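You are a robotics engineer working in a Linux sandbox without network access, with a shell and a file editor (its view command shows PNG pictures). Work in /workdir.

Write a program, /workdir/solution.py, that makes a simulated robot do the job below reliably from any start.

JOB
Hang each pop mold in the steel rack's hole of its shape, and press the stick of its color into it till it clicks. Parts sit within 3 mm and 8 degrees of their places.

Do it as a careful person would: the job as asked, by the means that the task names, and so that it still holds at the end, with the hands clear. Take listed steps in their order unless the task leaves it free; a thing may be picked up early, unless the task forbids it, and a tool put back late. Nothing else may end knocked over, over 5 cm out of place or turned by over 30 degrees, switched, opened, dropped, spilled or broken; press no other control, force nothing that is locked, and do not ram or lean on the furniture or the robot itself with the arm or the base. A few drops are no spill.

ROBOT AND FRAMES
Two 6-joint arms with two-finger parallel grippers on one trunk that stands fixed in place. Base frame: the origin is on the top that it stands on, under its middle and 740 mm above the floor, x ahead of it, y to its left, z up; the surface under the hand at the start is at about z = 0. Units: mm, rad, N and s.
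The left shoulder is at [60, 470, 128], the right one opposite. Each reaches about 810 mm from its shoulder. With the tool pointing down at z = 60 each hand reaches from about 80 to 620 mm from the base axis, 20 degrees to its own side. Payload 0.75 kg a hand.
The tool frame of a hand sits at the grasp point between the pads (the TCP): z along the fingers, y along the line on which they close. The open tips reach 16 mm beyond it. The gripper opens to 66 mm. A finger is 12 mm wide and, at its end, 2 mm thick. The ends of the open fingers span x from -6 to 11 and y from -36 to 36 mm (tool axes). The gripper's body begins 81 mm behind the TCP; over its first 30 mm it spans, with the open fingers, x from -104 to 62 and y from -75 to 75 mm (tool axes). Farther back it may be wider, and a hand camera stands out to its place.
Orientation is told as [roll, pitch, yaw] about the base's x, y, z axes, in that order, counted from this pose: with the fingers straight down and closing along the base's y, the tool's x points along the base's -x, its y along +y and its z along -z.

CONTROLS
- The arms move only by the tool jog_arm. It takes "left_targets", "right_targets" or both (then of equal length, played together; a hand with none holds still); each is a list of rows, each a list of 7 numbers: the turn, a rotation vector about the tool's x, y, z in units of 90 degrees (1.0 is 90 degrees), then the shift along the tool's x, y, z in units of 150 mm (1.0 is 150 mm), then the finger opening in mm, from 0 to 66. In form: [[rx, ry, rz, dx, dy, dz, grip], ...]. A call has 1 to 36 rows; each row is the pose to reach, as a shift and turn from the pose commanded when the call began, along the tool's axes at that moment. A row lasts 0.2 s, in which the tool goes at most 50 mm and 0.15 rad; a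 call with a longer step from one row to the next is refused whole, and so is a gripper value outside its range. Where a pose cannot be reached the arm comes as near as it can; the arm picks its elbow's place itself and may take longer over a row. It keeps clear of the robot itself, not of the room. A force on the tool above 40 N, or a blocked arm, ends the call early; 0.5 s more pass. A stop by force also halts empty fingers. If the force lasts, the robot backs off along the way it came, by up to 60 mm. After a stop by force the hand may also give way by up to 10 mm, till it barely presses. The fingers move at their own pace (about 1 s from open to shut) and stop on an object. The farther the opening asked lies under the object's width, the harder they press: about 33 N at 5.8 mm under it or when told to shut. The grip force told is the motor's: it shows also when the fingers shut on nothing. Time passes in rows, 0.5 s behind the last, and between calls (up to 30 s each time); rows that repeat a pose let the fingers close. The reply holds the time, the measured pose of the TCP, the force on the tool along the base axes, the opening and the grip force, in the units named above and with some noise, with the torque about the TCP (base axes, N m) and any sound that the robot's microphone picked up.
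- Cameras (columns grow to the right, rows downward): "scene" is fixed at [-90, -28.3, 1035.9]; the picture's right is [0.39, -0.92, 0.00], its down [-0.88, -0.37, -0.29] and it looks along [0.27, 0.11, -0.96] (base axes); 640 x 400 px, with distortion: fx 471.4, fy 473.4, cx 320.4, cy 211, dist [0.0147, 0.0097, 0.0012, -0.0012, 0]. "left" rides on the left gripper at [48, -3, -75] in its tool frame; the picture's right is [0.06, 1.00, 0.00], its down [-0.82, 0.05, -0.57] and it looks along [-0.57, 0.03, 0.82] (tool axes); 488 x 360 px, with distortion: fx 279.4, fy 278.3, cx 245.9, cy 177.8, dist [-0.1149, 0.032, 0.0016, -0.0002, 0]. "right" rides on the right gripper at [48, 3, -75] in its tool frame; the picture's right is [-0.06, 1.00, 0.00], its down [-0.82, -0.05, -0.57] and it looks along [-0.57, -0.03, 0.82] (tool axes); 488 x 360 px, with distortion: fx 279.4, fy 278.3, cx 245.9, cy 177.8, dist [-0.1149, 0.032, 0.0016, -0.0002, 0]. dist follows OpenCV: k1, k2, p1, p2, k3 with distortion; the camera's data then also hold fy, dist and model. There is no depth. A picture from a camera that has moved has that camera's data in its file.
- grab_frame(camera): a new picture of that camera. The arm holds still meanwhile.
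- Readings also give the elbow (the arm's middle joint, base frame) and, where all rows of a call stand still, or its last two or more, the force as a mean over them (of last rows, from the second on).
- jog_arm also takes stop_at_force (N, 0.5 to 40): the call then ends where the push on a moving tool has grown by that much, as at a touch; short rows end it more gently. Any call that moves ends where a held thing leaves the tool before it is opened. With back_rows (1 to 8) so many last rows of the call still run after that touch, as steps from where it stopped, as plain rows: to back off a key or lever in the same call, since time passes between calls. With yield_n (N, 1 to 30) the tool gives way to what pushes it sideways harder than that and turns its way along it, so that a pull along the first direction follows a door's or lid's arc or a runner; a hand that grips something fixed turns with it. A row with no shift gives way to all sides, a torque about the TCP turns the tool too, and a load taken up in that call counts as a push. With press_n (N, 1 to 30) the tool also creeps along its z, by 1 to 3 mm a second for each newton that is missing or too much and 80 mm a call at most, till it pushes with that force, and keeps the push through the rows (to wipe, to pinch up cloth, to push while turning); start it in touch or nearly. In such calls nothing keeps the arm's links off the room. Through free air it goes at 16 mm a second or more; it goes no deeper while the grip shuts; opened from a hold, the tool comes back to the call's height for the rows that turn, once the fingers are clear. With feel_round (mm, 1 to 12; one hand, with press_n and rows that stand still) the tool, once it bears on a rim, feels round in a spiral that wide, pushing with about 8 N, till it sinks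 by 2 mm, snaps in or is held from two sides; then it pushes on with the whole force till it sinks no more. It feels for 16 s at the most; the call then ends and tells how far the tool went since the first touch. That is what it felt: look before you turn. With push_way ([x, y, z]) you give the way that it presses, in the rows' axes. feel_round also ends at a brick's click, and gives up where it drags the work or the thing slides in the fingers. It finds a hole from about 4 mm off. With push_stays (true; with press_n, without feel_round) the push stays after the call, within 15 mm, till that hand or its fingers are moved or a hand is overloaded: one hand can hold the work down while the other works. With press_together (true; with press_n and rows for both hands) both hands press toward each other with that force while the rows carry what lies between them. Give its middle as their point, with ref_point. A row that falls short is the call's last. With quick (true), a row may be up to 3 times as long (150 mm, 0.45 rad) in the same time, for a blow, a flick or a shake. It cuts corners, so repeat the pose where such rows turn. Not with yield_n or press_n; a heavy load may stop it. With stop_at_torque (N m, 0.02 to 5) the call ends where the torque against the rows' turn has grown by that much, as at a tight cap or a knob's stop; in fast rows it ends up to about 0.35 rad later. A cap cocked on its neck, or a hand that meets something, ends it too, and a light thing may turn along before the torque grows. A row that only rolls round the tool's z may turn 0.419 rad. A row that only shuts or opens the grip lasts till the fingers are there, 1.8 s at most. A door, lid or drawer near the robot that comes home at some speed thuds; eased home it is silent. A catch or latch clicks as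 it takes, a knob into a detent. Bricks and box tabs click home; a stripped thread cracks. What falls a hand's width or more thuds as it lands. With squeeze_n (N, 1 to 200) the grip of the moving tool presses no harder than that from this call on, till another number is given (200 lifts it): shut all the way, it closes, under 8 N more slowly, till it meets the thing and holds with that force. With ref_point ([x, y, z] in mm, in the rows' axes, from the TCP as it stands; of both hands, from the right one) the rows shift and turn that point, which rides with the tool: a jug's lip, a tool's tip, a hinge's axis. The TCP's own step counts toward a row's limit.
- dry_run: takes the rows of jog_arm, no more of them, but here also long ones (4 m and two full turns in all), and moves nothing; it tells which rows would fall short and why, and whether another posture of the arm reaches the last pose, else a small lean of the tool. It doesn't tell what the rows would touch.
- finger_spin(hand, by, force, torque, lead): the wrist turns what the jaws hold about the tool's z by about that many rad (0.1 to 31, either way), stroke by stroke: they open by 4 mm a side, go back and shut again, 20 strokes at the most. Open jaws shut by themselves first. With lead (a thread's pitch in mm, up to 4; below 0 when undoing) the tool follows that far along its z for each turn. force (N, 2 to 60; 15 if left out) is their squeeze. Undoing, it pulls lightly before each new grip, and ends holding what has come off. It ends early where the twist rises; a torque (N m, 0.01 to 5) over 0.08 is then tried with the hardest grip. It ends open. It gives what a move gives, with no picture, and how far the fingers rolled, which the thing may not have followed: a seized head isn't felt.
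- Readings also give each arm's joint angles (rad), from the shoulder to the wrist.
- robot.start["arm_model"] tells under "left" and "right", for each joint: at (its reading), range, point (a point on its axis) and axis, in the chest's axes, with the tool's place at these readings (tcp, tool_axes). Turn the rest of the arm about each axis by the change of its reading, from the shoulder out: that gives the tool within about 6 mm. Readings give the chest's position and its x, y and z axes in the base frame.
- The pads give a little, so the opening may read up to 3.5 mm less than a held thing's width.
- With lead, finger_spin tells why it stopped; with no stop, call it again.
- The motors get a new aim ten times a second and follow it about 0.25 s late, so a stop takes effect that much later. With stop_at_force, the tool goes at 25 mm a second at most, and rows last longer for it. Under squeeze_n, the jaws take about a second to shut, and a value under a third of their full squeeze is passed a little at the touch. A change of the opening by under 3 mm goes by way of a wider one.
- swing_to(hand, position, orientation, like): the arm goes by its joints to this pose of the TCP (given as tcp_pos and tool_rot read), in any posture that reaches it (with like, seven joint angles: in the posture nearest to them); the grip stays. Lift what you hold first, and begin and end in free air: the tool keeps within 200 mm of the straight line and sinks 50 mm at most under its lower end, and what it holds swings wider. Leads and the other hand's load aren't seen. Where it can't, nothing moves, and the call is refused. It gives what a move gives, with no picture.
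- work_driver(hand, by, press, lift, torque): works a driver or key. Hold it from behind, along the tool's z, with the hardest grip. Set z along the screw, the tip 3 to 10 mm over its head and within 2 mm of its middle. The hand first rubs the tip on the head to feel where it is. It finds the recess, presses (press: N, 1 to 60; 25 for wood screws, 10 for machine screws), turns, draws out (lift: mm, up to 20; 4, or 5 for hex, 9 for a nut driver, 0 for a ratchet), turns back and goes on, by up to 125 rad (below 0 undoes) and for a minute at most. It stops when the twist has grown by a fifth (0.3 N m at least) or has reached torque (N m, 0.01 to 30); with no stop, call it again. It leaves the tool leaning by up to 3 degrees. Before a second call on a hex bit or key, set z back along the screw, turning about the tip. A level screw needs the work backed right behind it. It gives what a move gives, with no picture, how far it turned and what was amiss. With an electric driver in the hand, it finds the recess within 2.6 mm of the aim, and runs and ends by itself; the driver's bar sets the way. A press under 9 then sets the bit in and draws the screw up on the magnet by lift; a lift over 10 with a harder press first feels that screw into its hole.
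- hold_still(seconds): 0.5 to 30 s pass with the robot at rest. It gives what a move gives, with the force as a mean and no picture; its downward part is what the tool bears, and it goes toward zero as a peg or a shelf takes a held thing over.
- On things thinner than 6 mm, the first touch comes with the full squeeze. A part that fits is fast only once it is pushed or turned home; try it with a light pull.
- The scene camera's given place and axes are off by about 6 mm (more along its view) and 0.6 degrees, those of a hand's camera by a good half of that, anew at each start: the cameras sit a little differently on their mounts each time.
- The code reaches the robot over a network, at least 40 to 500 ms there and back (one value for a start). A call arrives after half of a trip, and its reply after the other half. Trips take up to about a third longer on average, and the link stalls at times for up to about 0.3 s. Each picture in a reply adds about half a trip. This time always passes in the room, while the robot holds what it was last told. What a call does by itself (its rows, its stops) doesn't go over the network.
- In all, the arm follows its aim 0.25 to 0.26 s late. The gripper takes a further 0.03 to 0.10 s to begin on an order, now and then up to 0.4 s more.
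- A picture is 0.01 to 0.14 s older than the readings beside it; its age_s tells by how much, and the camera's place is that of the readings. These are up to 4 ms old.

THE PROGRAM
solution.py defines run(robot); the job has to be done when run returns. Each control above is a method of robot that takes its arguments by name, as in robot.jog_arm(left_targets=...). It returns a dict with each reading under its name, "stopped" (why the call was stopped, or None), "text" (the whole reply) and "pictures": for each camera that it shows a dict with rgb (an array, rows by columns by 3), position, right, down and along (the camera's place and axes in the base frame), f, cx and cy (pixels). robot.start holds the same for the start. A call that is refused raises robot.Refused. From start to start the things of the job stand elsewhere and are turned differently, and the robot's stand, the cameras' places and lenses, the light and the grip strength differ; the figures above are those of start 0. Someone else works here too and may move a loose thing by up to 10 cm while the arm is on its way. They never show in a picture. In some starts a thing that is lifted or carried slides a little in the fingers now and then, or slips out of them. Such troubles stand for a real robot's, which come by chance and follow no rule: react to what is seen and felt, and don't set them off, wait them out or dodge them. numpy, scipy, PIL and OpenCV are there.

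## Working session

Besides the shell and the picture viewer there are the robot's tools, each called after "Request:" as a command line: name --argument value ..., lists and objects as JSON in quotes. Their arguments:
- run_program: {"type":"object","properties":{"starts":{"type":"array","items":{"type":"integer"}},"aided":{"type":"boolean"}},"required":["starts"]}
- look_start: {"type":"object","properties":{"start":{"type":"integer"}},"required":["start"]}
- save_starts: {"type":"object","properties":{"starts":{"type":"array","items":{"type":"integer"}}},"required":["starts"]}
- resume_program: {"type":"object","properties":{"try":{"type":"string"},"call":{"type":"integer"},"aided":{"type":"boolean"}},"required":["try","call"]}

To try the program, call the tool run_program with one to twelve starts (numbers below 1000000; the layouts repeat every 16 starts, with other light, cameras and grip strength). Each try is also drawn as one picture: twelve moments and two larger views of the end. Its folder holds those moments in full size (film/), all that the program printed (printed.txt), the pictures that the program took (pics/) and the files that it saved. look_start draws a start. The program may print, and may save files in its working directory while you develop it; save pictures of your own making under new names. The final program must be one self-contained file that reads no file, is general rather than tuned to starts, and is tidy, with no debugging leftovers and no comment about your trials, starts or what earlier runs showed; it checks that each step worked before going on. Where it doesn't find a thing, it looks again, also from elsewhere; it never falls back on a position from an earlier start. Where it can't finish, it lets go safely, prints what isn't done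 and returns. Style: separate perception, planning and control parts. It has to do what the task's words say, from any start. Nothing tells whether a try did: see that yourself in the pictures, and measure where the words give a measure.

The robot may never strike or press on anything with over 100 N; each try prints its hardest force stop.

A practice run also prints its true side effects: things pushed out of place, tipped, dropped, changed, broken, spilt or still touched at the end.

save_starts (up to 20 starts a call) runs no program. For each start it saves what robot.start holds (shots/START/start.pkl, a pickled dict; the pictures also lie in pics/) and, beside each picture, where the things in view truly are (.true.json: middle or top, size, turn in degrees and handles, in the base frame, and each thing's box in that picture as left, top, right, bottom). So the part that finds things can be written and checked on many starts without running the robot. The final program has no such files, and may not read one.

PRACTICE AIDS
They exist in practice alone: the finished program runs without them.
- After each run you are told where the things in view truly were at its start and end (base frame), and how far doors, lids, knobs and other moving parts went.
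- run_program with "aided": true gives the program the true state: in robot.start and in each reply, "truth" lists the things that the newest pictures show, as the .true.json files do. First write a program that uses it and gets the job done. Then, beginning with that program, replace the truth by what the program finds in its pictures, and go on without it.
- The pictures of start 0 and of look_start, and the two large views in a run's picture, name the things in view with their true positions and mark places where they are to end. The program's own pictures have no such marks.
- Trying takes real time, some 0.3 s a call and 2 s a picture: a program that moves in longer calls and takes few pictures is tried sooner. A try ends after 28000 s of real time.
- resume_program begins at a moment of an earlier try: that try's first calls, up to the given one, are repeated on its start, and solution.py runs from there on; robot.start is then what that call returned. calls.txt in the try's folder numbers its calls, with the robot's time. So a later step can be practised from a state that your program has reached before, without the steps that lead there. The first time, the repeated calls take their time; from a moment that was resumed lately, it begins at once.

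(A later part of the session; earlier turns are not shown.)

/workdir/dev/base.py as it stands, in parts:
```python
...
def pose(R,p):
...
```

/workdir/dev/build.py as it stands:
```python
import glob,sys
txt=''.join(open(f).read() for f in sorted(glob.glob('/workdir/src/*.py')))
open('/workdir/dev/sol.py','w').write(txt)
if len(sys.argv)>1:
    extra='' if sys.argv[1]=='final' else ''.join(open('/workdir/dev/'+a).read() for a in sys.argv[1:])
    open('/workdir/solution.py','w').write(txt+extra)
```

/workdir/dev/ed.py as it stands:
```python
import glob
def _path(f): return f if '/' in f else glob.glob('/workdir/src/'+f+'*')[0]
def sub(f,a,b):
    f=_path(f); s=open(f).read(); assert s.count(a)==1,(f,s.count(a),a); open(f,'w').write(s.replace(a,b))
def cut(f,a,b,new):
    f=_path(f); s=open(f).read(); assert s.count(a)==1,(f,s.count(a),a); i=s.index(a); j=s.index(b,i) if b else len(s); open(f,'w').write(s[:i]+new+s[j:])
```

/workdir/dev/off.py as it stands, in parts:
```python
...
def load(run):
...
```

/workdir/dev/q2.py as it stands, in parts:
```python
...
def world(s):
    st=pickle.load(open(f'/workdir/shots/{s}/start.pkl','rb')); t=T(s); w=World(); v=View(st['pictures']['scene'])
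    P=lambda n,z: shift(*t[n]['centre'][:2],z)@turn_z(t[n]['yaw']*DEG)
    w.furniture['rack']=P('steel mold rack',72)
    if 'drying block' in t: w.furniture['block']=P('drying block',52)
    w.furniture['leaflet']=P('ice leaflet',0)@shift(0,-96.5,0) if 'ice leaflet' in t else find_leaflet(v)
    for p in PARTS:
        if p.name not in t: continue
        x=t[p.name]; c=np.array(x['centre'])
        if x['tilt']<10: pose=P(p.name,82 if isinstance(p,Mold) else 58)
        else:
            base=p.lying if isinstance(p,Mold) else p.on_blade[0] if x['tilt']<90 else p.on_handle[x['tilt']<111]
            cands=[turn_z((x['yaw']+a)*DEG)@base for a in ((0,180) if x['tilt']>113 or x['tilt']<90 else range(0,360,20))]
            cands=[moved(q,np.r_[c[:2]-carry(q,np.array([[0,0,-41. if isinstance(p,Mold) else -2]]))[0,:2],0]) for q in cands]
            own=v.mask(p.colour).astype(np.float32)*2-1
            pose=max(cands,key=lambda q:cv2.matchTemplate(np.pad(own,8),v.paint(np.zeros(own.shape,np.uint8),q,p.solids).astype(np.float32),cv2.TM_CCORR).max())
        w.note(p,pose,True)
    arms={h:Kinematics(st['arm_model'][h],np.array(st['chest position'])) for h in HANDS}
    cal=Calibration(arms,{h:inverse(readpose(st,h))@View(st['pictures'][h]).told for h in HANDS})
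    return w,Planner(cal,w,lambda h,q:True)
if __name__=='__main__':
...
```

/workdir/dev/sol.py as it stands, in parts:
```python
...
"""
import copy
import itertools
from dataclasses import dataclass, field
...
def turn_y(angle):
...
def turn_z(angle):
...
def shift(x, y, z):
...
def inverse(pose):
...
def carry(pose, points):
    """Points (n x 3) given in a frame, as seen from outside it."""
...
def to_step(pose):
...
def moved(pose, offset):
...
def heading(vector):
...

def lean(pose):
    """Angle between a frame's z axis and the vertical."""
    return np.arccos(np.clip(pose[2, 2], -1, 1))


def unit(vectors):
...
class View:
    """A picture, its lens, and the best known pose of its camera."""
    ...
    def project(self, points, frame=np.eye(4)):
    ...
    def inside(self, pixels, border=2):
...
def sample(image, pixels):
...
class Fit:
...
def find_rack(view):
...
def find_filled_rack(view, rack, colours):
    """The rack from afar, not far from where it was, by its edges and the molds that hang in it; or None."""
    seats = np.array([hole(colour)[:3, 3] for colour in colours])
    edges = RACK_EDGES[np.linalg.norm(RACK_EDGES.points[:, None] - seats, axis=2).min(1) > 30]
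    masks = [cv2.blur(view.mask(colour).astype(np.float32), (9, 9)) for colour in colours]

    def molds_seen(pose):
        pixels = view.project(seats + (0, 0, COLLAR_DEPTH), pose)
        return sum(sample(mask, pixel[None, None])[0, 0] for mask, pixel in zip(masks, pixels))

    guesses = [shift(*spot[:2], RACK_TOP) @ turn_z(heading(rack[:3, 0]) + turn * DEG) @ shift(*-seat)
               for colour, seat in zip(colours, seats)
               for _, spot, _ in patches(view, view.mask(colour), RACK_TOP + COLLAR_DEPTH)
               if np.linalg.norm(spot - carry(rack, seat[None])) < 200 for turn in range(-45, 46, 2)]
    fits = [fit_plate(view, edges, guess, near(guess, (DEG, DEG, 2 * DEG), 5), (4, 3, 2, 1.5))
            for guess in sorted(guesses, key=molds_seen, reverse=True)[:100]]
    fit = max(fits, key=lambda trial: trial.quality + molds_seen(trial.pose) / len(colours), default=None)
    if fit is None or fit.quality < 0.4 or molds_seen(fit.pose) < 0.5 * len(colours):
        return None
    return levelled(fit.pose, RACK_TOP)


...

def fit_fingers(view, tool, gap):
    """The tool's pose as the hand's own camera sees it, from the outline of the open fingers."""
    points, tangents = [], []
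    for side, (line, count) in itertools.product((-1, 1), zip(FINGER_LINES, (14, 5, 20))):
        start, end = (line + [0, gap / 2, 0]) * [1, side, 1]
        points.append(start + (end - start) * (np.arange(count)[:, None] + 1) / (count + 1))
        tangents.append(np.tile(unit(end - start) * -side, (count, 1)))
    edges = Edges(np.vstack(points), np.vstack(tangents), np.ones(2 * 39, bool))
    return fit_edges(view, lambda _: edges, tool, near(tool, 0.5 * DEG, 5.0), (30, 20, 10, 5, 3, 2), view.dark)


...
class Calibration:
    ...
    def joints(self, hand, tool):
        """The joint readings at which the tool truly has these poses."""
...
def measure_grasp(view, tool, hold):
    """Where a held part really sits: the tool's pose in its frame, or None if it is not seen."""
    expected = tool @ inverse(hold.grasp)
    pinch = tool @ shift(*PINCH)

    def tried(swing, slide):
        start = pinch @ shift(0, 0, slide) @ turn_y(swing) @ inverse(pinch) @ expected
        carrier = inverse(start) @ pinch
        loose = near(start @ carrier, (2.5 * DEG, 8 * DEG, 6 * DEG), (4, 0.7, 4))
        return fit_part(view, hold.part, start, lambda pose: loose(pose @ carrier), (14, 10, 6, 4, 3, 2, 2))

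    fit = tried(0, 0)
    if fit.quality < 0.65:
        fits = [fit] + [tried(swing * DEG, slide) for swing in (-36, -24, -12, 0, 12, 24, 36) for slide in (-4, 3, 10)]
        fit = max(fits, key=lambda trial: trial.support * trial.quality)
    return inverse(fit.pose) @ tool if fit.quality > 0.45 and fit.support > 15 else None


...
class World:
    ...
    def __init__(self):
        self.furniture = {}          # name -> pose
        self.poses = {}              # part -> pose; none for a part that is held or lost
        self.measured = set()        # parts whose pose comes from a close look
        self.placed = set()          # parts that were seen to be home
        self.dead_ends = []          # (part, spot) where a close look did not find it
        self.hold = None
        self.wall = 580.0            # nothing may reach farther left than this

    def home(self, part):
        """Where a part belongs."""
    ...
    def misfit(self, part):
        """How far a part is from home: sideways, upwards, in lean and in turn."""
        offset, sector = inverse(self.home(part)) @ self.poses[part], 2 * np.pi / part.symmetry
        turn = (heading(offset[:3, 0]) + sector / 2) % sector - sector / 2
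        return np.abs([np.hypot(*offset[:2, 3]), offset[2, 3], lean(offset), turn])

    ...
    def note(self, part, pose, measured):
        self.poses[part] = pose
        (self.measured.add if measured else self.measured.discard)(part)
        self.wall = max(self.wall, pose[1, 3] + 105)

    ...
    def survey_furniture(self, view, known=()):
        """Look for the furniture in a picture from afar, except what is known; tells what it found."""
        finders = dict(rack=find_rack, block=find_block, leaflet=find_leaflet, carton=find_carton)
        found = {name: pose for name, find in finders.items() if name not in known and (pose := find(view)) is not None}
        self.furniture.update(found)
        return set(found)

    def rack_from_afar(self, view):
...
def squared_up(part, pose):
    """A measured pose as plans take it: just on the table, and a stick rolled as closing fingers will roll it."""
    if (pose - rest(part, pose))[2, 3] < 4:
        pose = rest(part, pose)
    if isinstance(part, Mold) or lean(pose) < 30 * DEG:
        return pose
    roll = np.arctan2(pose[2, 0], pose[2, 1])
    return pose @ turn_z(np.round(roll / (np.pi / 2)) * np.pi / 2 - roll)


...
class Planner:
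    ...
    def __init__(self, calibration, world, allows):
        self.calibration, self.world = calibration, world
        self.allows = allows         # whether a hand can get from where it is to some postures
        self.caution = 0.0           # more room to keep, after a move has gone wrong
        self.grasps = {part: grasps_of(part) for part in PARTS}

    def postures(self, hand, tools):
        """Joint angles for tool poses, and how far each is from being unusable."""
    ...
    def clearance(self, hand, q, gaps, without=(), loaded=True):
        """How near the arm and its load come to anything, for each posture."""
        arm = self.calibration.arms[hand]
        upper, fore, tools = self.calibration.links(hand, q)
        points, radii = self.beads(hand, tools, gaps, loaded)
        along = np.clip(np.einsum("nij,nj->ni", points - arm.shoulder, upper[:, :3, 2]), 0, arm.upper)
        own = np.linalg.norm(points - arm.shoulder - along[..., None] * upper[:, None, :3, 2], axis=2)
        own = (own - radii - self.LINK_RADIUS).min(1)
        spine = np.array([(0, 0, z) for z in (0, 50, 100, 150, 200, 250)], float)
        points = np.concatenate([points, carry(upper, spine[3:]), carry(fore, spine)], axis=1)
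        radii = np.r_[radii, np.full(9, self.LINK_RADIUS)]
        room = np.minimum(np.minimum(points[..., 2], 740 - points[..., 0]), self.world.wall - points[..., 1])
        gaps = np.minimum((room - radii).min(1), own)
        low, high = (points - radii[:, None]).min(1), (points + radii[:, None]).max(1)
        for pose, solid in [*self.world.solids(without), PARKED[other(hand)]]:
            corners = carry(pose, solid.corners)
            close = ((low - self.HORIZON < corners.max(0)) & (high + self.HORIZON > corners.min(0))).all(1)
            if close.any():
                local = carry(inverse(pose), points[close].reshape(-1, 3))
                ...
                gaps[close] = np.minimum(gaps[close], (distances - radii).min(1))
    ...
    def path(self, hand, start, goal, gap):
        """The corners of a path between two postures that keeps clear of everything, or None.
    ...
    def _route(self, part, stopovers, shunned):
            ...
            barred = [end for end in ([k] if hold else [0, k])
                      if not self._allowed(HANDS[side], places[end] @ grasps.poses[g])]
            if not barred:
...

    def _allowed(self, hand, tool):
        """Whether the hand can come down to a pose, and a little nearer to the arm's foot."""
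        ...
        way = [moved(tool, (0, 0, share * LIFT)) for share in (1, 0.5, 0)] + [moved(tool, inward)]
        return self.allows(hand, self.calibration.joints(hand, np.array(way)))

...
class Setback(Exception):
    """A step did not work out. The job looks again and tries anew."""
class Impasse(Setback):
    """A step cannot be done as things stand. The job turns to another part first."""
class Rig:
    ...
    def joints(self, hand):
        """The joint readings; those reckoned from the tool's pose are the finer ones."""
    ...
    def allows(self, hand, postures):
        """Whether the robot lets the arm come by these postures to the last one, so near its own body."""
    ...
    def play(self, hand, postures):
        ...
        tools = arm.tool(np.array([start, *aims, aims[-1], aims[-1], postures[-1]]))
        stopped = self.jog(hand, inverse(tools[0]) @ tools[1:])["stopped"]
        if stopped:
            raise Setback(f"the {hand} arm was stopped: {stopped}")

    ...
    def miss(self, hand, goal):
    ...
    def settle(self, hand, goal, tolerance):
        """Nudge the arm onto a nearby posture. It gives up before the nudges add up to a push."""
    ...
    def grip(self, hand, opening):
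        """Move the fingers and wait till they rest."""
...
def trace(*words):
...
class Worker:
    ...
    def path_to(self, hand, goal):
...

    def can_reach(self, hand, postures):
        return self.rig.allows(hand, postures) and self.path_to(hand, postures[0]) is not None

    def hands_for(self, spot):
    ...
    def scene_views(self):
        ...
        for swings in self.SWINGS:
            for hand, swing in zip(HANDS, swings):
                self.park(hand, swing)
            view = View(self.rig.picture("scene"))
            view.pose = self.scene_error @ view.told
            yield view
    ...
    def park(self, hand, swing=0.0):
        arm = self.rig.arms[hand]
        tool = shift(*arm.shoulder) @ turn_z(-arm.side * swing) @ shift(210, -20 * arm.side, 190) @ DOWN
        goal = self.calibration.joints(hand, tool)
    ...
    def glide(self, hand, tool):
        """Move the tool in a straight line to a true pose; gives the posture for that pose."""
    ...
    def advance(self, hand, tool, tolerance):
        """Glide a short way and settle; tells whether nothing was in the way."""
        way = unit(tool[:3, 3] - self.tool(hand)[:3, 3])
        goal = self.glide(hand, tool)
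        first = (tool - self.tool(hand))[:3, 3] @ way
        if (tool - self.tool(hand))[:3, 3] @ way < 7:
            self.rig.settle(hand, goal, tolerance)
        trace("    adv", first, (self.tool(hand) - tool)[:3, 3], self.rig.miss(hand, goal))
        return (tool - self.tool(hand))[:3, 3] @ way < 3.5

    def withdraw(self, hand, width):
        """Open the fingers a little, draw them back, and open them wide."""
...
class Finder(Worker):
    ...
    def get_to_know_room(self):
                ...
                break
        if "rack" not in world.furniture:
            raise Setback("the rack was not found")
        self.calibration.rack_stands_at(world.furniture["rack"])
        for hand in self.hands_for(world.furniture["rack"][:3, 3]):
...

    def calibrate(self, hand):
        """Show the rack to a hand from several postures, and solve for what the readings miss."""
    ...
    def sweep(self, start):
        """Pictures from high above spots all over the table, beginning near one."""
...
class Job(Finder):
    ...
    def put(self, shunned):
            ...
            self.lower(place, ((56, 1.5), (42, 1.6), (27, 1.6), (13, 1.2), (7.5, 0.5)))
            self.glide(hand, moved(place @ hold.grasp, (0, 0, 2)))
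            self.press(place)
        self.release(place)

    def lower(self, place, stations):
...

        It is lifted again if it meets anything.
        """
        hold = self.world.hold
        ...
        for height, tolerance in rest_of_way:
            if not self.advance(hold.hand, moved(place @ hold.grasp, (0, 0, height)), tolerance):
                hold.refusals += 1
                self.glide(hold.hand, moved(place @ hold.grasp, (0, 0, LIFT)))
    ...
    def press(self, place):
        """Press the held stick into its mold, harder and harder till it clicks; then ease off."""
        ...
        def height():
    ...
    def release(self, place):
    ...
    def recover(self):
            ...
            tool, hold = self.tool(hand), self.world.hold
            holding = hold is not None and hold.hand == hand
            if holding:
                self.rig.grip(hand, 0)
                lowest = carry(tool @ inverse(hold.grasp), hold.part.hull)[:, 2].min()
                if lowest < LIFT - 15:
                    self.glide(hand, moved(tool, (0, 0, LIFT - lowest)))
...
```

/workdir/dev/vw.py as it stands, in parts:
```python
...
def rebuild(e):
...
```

```bash
cd /workdir/dev; python3 - <<'E'
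from ed import *
# table edge
sub('c_','''def fit_fingers(view, tool, gap):''','''def find_table_edge(view):
    """How far to the left the table reaches, where the shaded wall begins; or None."""
    xs, ys = np.arange(-50, 700, 10.0), np.arange(500, 820, 4.0)
    pixels = view.project(np.array([[[x, y, 0] for y in ys] for x in xs]))
    bare = cv2.erode((view.labels == View.NEUTRAL).astype(np.float32), np.ones((7, 7)))
    usable = (sample(bare, pixels) > 0.99) & view.inside(pixels)
    usable, grey = usable[:, :-4] & usable[:, 4:], sample(view.grey, pixels)
    steps = np.clip(grey[:, :-4] - grey[:, 4:], -0.1, 0.1) * usable
    darkens = steps.sum(0) / np.sqrt(np.maximum(usable.sum(0), 20)) > 0.3
    return ys[2 + darkens.argmax()] if darkens.any() else None


def fit_fingers(view, tool, gap):''')
sub('f_','''        self.furniture.update(found)
        return set(found)''','''        self.furniture.update(found)
        self.wall = max(self.wall, find_table_edge(view) or 0)
        return set(found)''')
sub('f_','''self.wall = 580.0            # nothing may reach farther left than this''','''self.wall = 580.0            # on the left: right by the arm's foot, unless the table is seen to go on''')
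sub('f_','pose[1, 3] + 105)','pose[1, 3] + 90)')
# rack from afar
sub('c_','''    guesses = [shift(*spot[:2], RACK_TOP) @ turn_z(heading(rack''','''    if molds_seen(rack) > 0.75 * len(colours):
        return rack
    guesses = [shift(*spot[:2], RACK_TOP) @ turn_z(heading(rack''')
# upper arm
sub('g_','''        points = np.concatenate([points, carry(upper, spine[3:]), carry(fore, spine)], axis=1)
        radii = np.r_[radii, np.full(9, self.LINK_RADIUS)]''','''        crook = carry(upper @ turn_y(-arm.crook), np.array([(0, -27, 300), (0, 27, 300)], float))
        points = np.concatenate([points, carry(upper, spine[3:]), carry(fore, spine), crook], axis=1)
        radii = np.r_[radii, np.full(9, self.LINK_RADIUS), 16, 16]''')
sub('i_','''shift(210, -20 * arm.side, 190) @ DOWN''','''shift(275 if swing else 210, -20 * arm.side, 190) @ DOWN''')
sub('i_','''        tool = shift(*arm.shoulder) @ turn_z(-arm.side * swing) @ shift(275 if swing else 210, -20 * arm.side, 190) @ DOWN''','''        reach = 275 if swing else 210        # drawn in and swung aside, the elbow would stand out sideways
        tool = shift(*arm.shoulder) @ turn_z(-arm.side * swing) @ shift(reach, -20 * arm.side, 190) @ DOWN''')
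sub('i_','''            for hand, swing in zip(HANDS, swings):
                self.park(hand, swing)
''','''            for hand, swing in zip(HANDS, swings):
                with contextlib.suppress(Setback):
                    self.park(hand, swing)
''')
sub('a_','import copy\n','import contextlib\nimport copy\n')
sub('h_','''        stopped = self.jog(hand, inverse(tools[0]) @ tools[1:])["stopped"]
        if stopped:
            raise Setback(f"the {hand} arm was stopped: {stopped}")''','''        reply = self.jog(hand, inverse(tools[0]) @ tools[1:])
        if reply["stopped"]:
            raise Setback(f"the {hand} arm was stopped: {reply['stopped']}")
        if "leant on" in reply["text"]:
            raise Setback(f"the {hand} arm touched something")''')
# second opinion with narrowed fingers
sub('i_','''    def can_reach(self, hand, postures):
        return self.rig.allows(hand, postures) and self.path_to(hand, postures[0]) is not None
''','''    def can_reach(self, hand, postures, opening):
        """The robot judges by the fingers' present gap, so empty ones are narrowed before a no is taken."""
        allowed = self.rig.allows(hand, postures)
        if not allowed and self.world.hold is None:
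            self.rig.grip(hand, opening)
            allowed = self.rig.allows(hand, postures)
            self.rig.grip(hand, OPEN)
        return allowed and self.path_to(hand, postures[0]) is not None
''')
sub('g_','''if not self._allowed(HANDS[side], places[end] @ grasps.poses[g])]''','''if not self._allowed(HANDS[side], places[end] @ grasps.poses[g], grasps.widths[g])]''')
sub('g_','''    def _allowed(self, hand, tool):''','''    def _allowed(self, hand, tool, width):''')
sub('g_','''self.calibration.joints(hand, np.array(way)))''','''self.calibration.joints(hand, np.array(way)), width + SPARE)''')
sub('g_','''# whether a hand can get from where it is to some postures''','''# whether a hand, opened so far, can get from where it is to some postures''')
# grasp measure
cut('e_','''        fits = [fit] + [tried(swing * DEG, slide)''',None,'''        fits = [fit] + [tried(swing * DEG, slide) for swing in range(-60, 61, 12) for slide in (-4, 3, 10)]
        fit = max(fits, key=lambda trial: trial.support * trial.quality)
    if fit.quality < 0.45 or fit.support < 15:
        return None
    grasp = inverse(fit.pose) @ tool
    if isinstance(hold.part, Mold):
        return grasp
    # A stick that sits rolled on its flats may or may not square up as it is pressed: split the difference.
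    return turn_z(-off_symmetry(heading(grasp[:3, 1]), 4) / 2) @ grasp
''')
sub('a_','''def lean(pose):''','''def off_symmetry(angle, order):
    """How far an angle is from the nearest of so many evenly spread directions."""
    sector = 2 * np.pi / order
    return (angle + sector / 2) % sector - sector / 2


def lean(pose):''')
sub('f_','''        offset, sector = inverse(self.home(part)) @ self.poses[part], 2 * np.pi / part.symmetry
        turn = (heading(offset[:3, 0]) + sector / 2) % sector - sector / 2
''','''        offset = inverse(self.home(part)) @ self.poses[part]
        turn = off_symmetry(heading(offset[:3, 0]), part.symmetry)
''')
sub('g_','''    roll = np.arctan2(pose[2, 0], pose[2, 1])
    return pose @ turn_z(np.round(roll / (np.pi / 2)) * np.pi / 2 - roll)''','''    return pose @ turn_z(-off_symmetry(np.arctan2(pose[2, 0], pose[2, 1]), 4))''')
# advance
cut('i_','''        way = unit(tool[:3, 3] - self.tool(hand)[:3, 3])''','''    def withdraw''','''        way = unit(tool[:3, 3] - self.tool(hand)[:3, 3])
        goal = self.glide(hand, tool)
        short = (tool - self.tool(hand))[:3, 3] @ way
        if short < 7:
            self.rig.settle(hand, goal, tolerance)
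        trace("    adv", short, (self.tool(hand) - tool)[:3, 3], self.rig.miss(hand, goal))
        return min(short, (tool - self.tool(hand))[:3, 3] @ way) < 3.5

''')
# rack sweep
sub('i_','''        if "rack" not in world.furniture:
            raise Setback("the rack was not found")
''','''        if "rack" not in world.furniture:
            world.furniture["rack"] = self.seek_rack()
''')
sub('i_','''    def calibrate(self, hand):''','''    def seek_rack(self):
        for view in self.sweep(np.array([250.0, 0, 0])):
            if (pose := find_rack(view)) is not None:
                return pose
        raise Impasse("the rack was not found")

    def calibrate(self, hand):''')
E
grep -n "clicks" ../src/*.py
```

```text
../src/h_control.py:35:        self.clicks = 0
../src/h_control.py:52:        self.clicks += any(word in str(reply.get("heard")) for word in ("snap", "click"))
../src/i_job.py:338:        shunned, clicks = [], self.rig.clicks
../src/i_job.py:347:            if isinstance(part, Stick) and self.rig.clicks > clicks:
../src/i_job.py:540:        """Press the held stick into its mold, harder and harder till it clicks; then ease off."""
../src/i_job.py:541:        rig, hold, clicks = self.rig, self.world.hold, self.rig.clicks
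../src/i_job.py:551:            if rig.clicks > clicks or height() < -6:
```

```bash
cd /workdir/dev; python3 - <<'E'
from ed import *
sub('h_','        self.clicks = 0\n','        self.clicked = False         # whether a click was heard since this was last reset\n')
sub('h_','self.clicks += any(','self.clicked |= any(')
sub('i_','''        shunned, clicks = [], self.rig.clicks
        self.planner.caution = 0
''','''        shunned, self.rig.clicked, self.planner.caution = [], False, 0
''')
sub('i_','isinstance(part, Stick) and self.rig.clicks > clicks:','isinstance(part, Stick) and self.rig.clicked:')
sub('i_','rig, hold, clicks = self.rig, self.world.hold, self.rig.clicks','rig, hold = self.rig, self.world.hold')
sub('i_','if rig.clicks > clicks or height() < -6:','if rig.clicked or height() < -6:')
sub('i_','''            self.glide(hand, moved(place @ hold.grasp, (0, 0, 2)))
            self.press(place)
        self.release(place)''','''            if not self.rig.clicked:
                self.glide(hand, moved(place @ hold.grasp, (0, 0, 2)))
            self.press(place)
        self.release(place)''')
sub('i_','''            if not self.advance(hold.hand, moved(place @ hold.grasp, (0, 0, height)), tolerance):
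                hold.refusals += 1''','''            free = self.advance(hold.hand, moved(place @ hold.grasp, (0, 0, height)), tolerance)
            if self.rig.clicked:
                return
            if not free:
                hold.refusals += 1''')
sub('i_','''        It is lifted again if it meets anything.
''','''        It is lifted again if it meets anything, unless it has clicked.
''')
sub('i_','''            holding = hold is not None and hold.hand == hand
            if holding:
                self.rig.grip(hand, 0)''','''            holding = hold is not None and hold.hand == hand
            if holding and self.rig.clicked:
                self.release(self.world.home(hold.part))
            elif holding:
                self.rig.grip(hand, 0)''')
E
python3 build.py dbg.py; python3 names.py sol.py; sed -i 's/lambda h,q:True/lambda h,q,o:True/; s/^        w.note(p,pose,True)$/        w.note(p,pose,True)\n    w.wall=max(w.wall,find_table_edge(v) or 0)/' q2.py; sed -n 22,27p q2.py; (python3 q2.py 6 11 14 & python3 q2.py 10 9 ; wait)
```

```text
unused local normals in polygon
unused local tip in finger_solids
unused local knuckle in finger_solids
unused local odds in __init__
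unused local hue in __init__
unused local key in genexpr
unused local edges in find_filled_rack
unused local k in find_leaflet
unused local x in find_table_edge
unused local foot in links
unused local pose in survey_furniture
unused local fresh in survey_from_afar
unused local own in survey_from_afar
unused local own in survey_closely
unused local fit in survey_closely
unused local points in grasps_of
unused local side in _detours
unused local inward in above
unused local chest in __init__
unused globals ['run']
unused methods []
unknown attrs ['Refused', 'T', 'add', 'all', 'any', 'append', 'argmax', 'argmin', 'astype', 'clear', 'discard', 'dry_run', 'equations', 'get', 'grab_frame', 'index', 'items', 'jog_arm', 'max', 'mean', 'min', 'pop', 'ravel', 'remove', 'reshape', 'shape', 'sort', 'sum', 'suppress', 'tolist', 'update', 'values', 'x']
long 301 121
long 1404 122
long 1481 122
            cands=[moved(q,np.r_[c[:2]-carry(q,np.array([[0,0,-41. if isinstance(p,Mold) else -2]]))[0,:2],0]) for q in cands]
            own=v.mask(p.colour).astype(np.float32)*2-1
            pose=max(cands,key=lambda q:cv2.matchTemplate(np.pad(own,8),v.paint(np.zeros(own.shape,np.uint8),q,p.solids).astype(np.float32),cv2.TM_CCORR).max())
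        w.note(p,pose,True)
    w.wall=max(w.wall,find_table_edge(v) or 0)
    arms={h:Kinematics(st['arm_model'][h],np.array(st['chest position'])) for h in HANDS}
10 11 pm:L0>0(2) rm:L14>14(3) om:L14>14(2) gm:R14>14(2) ym:L0>0(6)R0>0(2) ps:R20>33(8)L43>20(2) rs:R20>33(8)L43>20(2) os:R20>33(8)R43>20(2) gs:R0>0(0) ys:R9>9(6)R43>20(2)
6 16 pm:R14>14(2) rm:L14>14(2) om:L28>28(4) gm:L0>0(6)R0>0(2) ym:L0>0(6)R0>0(2) ps:R20>33(8)L43>20(2) rs:R20>33(8)R43>20(2) os:R0>0(0) gs:R20>33(8)R43>20(2) ys:R20>33(8)R43>20(2)
9 29 pm:L14>14(2) rm:L14>14(2) om:L14>14(2) gm:L14>14(2) ym:L14>14(3) ps:R0>0(16)L20>33(8)R43>20(2) rs:R0>0(0) os:R0>0(16)R20>33(8)L43>20(2) gs:R9>9(8)R43>20(2) ys:R20>33(8)R43>20(2)
11 24 pm:L14>14(2) rm:L14>14(2) om:L14>14(3) gm:L28>28(5) ym:R0>0(2) ps:L10>32(16)R48>20(2) rs:R20>33(8)L43>20(2) os:R20>33(8)R43>20(2) gs:R16>16(17)R20>33(8)R43>20(2) ys:R13>28(9)R48>20(2)
14 22 pm:L42>42(6) rm:L28>28(4) om:L28>28(4) gm:L0>0(2) ym:R14>14(2) ps:R0>0(16)R20>33(8)R43>20(2) rs:R16>16(16)L20>33(8)R43>20(2) os:R0>0(16)R20>33(8)R43>20(2) gs:R8>45(9)L43>20(2) ys:R20>33(8)L43>20(2)
```

```bash
cd /workdir/dev; cat > h1.py <<'E'
from vw import *
from q2 import world
w,pl=world(14); w.poses={}
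for hand in HANDS:
    arm=pl.calibration.arms[hand]; qs=[]
    for swing in ([0,0.9,0.5] if hand=='left' else [0,-1,0.9]):
        tool=shift(*arm.shoulder)@turn_z(-arm.side*swing)@shift(275 if swing else 210,-20*arm.side,190)@DOWN
        q=pl.calibration.joints(hand,tool); qs.append(q); print(hand,swing,np.round(tool[:3,3]),np.round(q[:3],2),pl.clearance(hand,q[None],66))
    for a,b in itertools.permutations(qs,2):
        c=pl.path(hand,a,b,66); print(len(c),round(pl.clearance(hand,pl.steps(hand,c,12,.1),66).min()),end='; ')
    print()
H=pickle.load(open('holds_011.pkl','rb')); t=time.time()
for e in H:
    if 'None' in e['said']:
        v,w=rebuild(e); v.load=None; g=measure_grasp(v,e['tool'],w.hold)
        print(e['run'],e['said'],e['hold'][1],None if g is None else np.round(to_step(inverse(g)@w.hold.grasp)/np.repeat([DEG,1],3),1), 'tilt',round(180-lean(w.hold.grasp)/DEG), e['truth'] and e['truth']['tilt'], None if g is None else round(lean(e['tool']@inverse(g))/DEG))
print(time.time()-t)
E
python3 h1.py
```

```text
left 0 [270. 450. 318.] [ 0.09 -0.44  1.7 ] [40.]
left 0.9 [215. 242. 318.] [ 0.97 -0.24  1.52] [21.1]
left 0.5 [292. 320. 318.] [ 0.57 -0.24  1.52] [33.54]
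3 21; 2 33; 3 21; 3 21; 2 33; 3 21; 
right 0 [ 270. -450.  318.] [ 0.09 -0.44  1.7 ] [40.]
right -1 [ 225. -691.  318.] [-0.93 -0.24  1.52] [40.]
right 0.9 [ 215. -242.  318.] [ 0.97 -0.24  1.52] [40.]
2 40; 2 40; 2 40; 2 40; 2 40; 2 40; 
19 285   hold 21.1 None purple stick None tilt 96 61 None
24 495   hold 11.0 None green stick None tilt 116 113 None
25 287   hold 20.9 None purple stick None tilt 96 62 None
27 522   hold 21.0 None green stick None tilt 96 62 None
29 241   hold 10.8 None purple stick None tilt 116 116 None
29 244   hold 10.8 None purple stick None tilt 116 116 None
29 561   hold 10.8 None green stick None tilt 116 115 None
31 273   hold 11.2 None purple stick None tilt 116 109 None
31 379   hold 21.1 None red stick [  0.3 -49.8  -1.7   7.7   0.2   4.1] tilt 108 68 68
31 383   hold 21.1 None red stick [  0.2 -49.9  -1.5   8.    0.1   4. ] tilt 108 13 12
31 388   hold 21.0 None red stick [  0.  -44.3  -1.6   7.1   0.1   3.1] tilt 108 20 20
31 391   hold 21.0 None red stick [  0.1 -46.   -1.2   7.4   0.1   4.4] tilt 108 19 17
31 601   hold 0.1 None green stick None tilt 132 116 None
31 622   hold 10.8 None green stick None tilt 117 114 None
18.159504652023315
```

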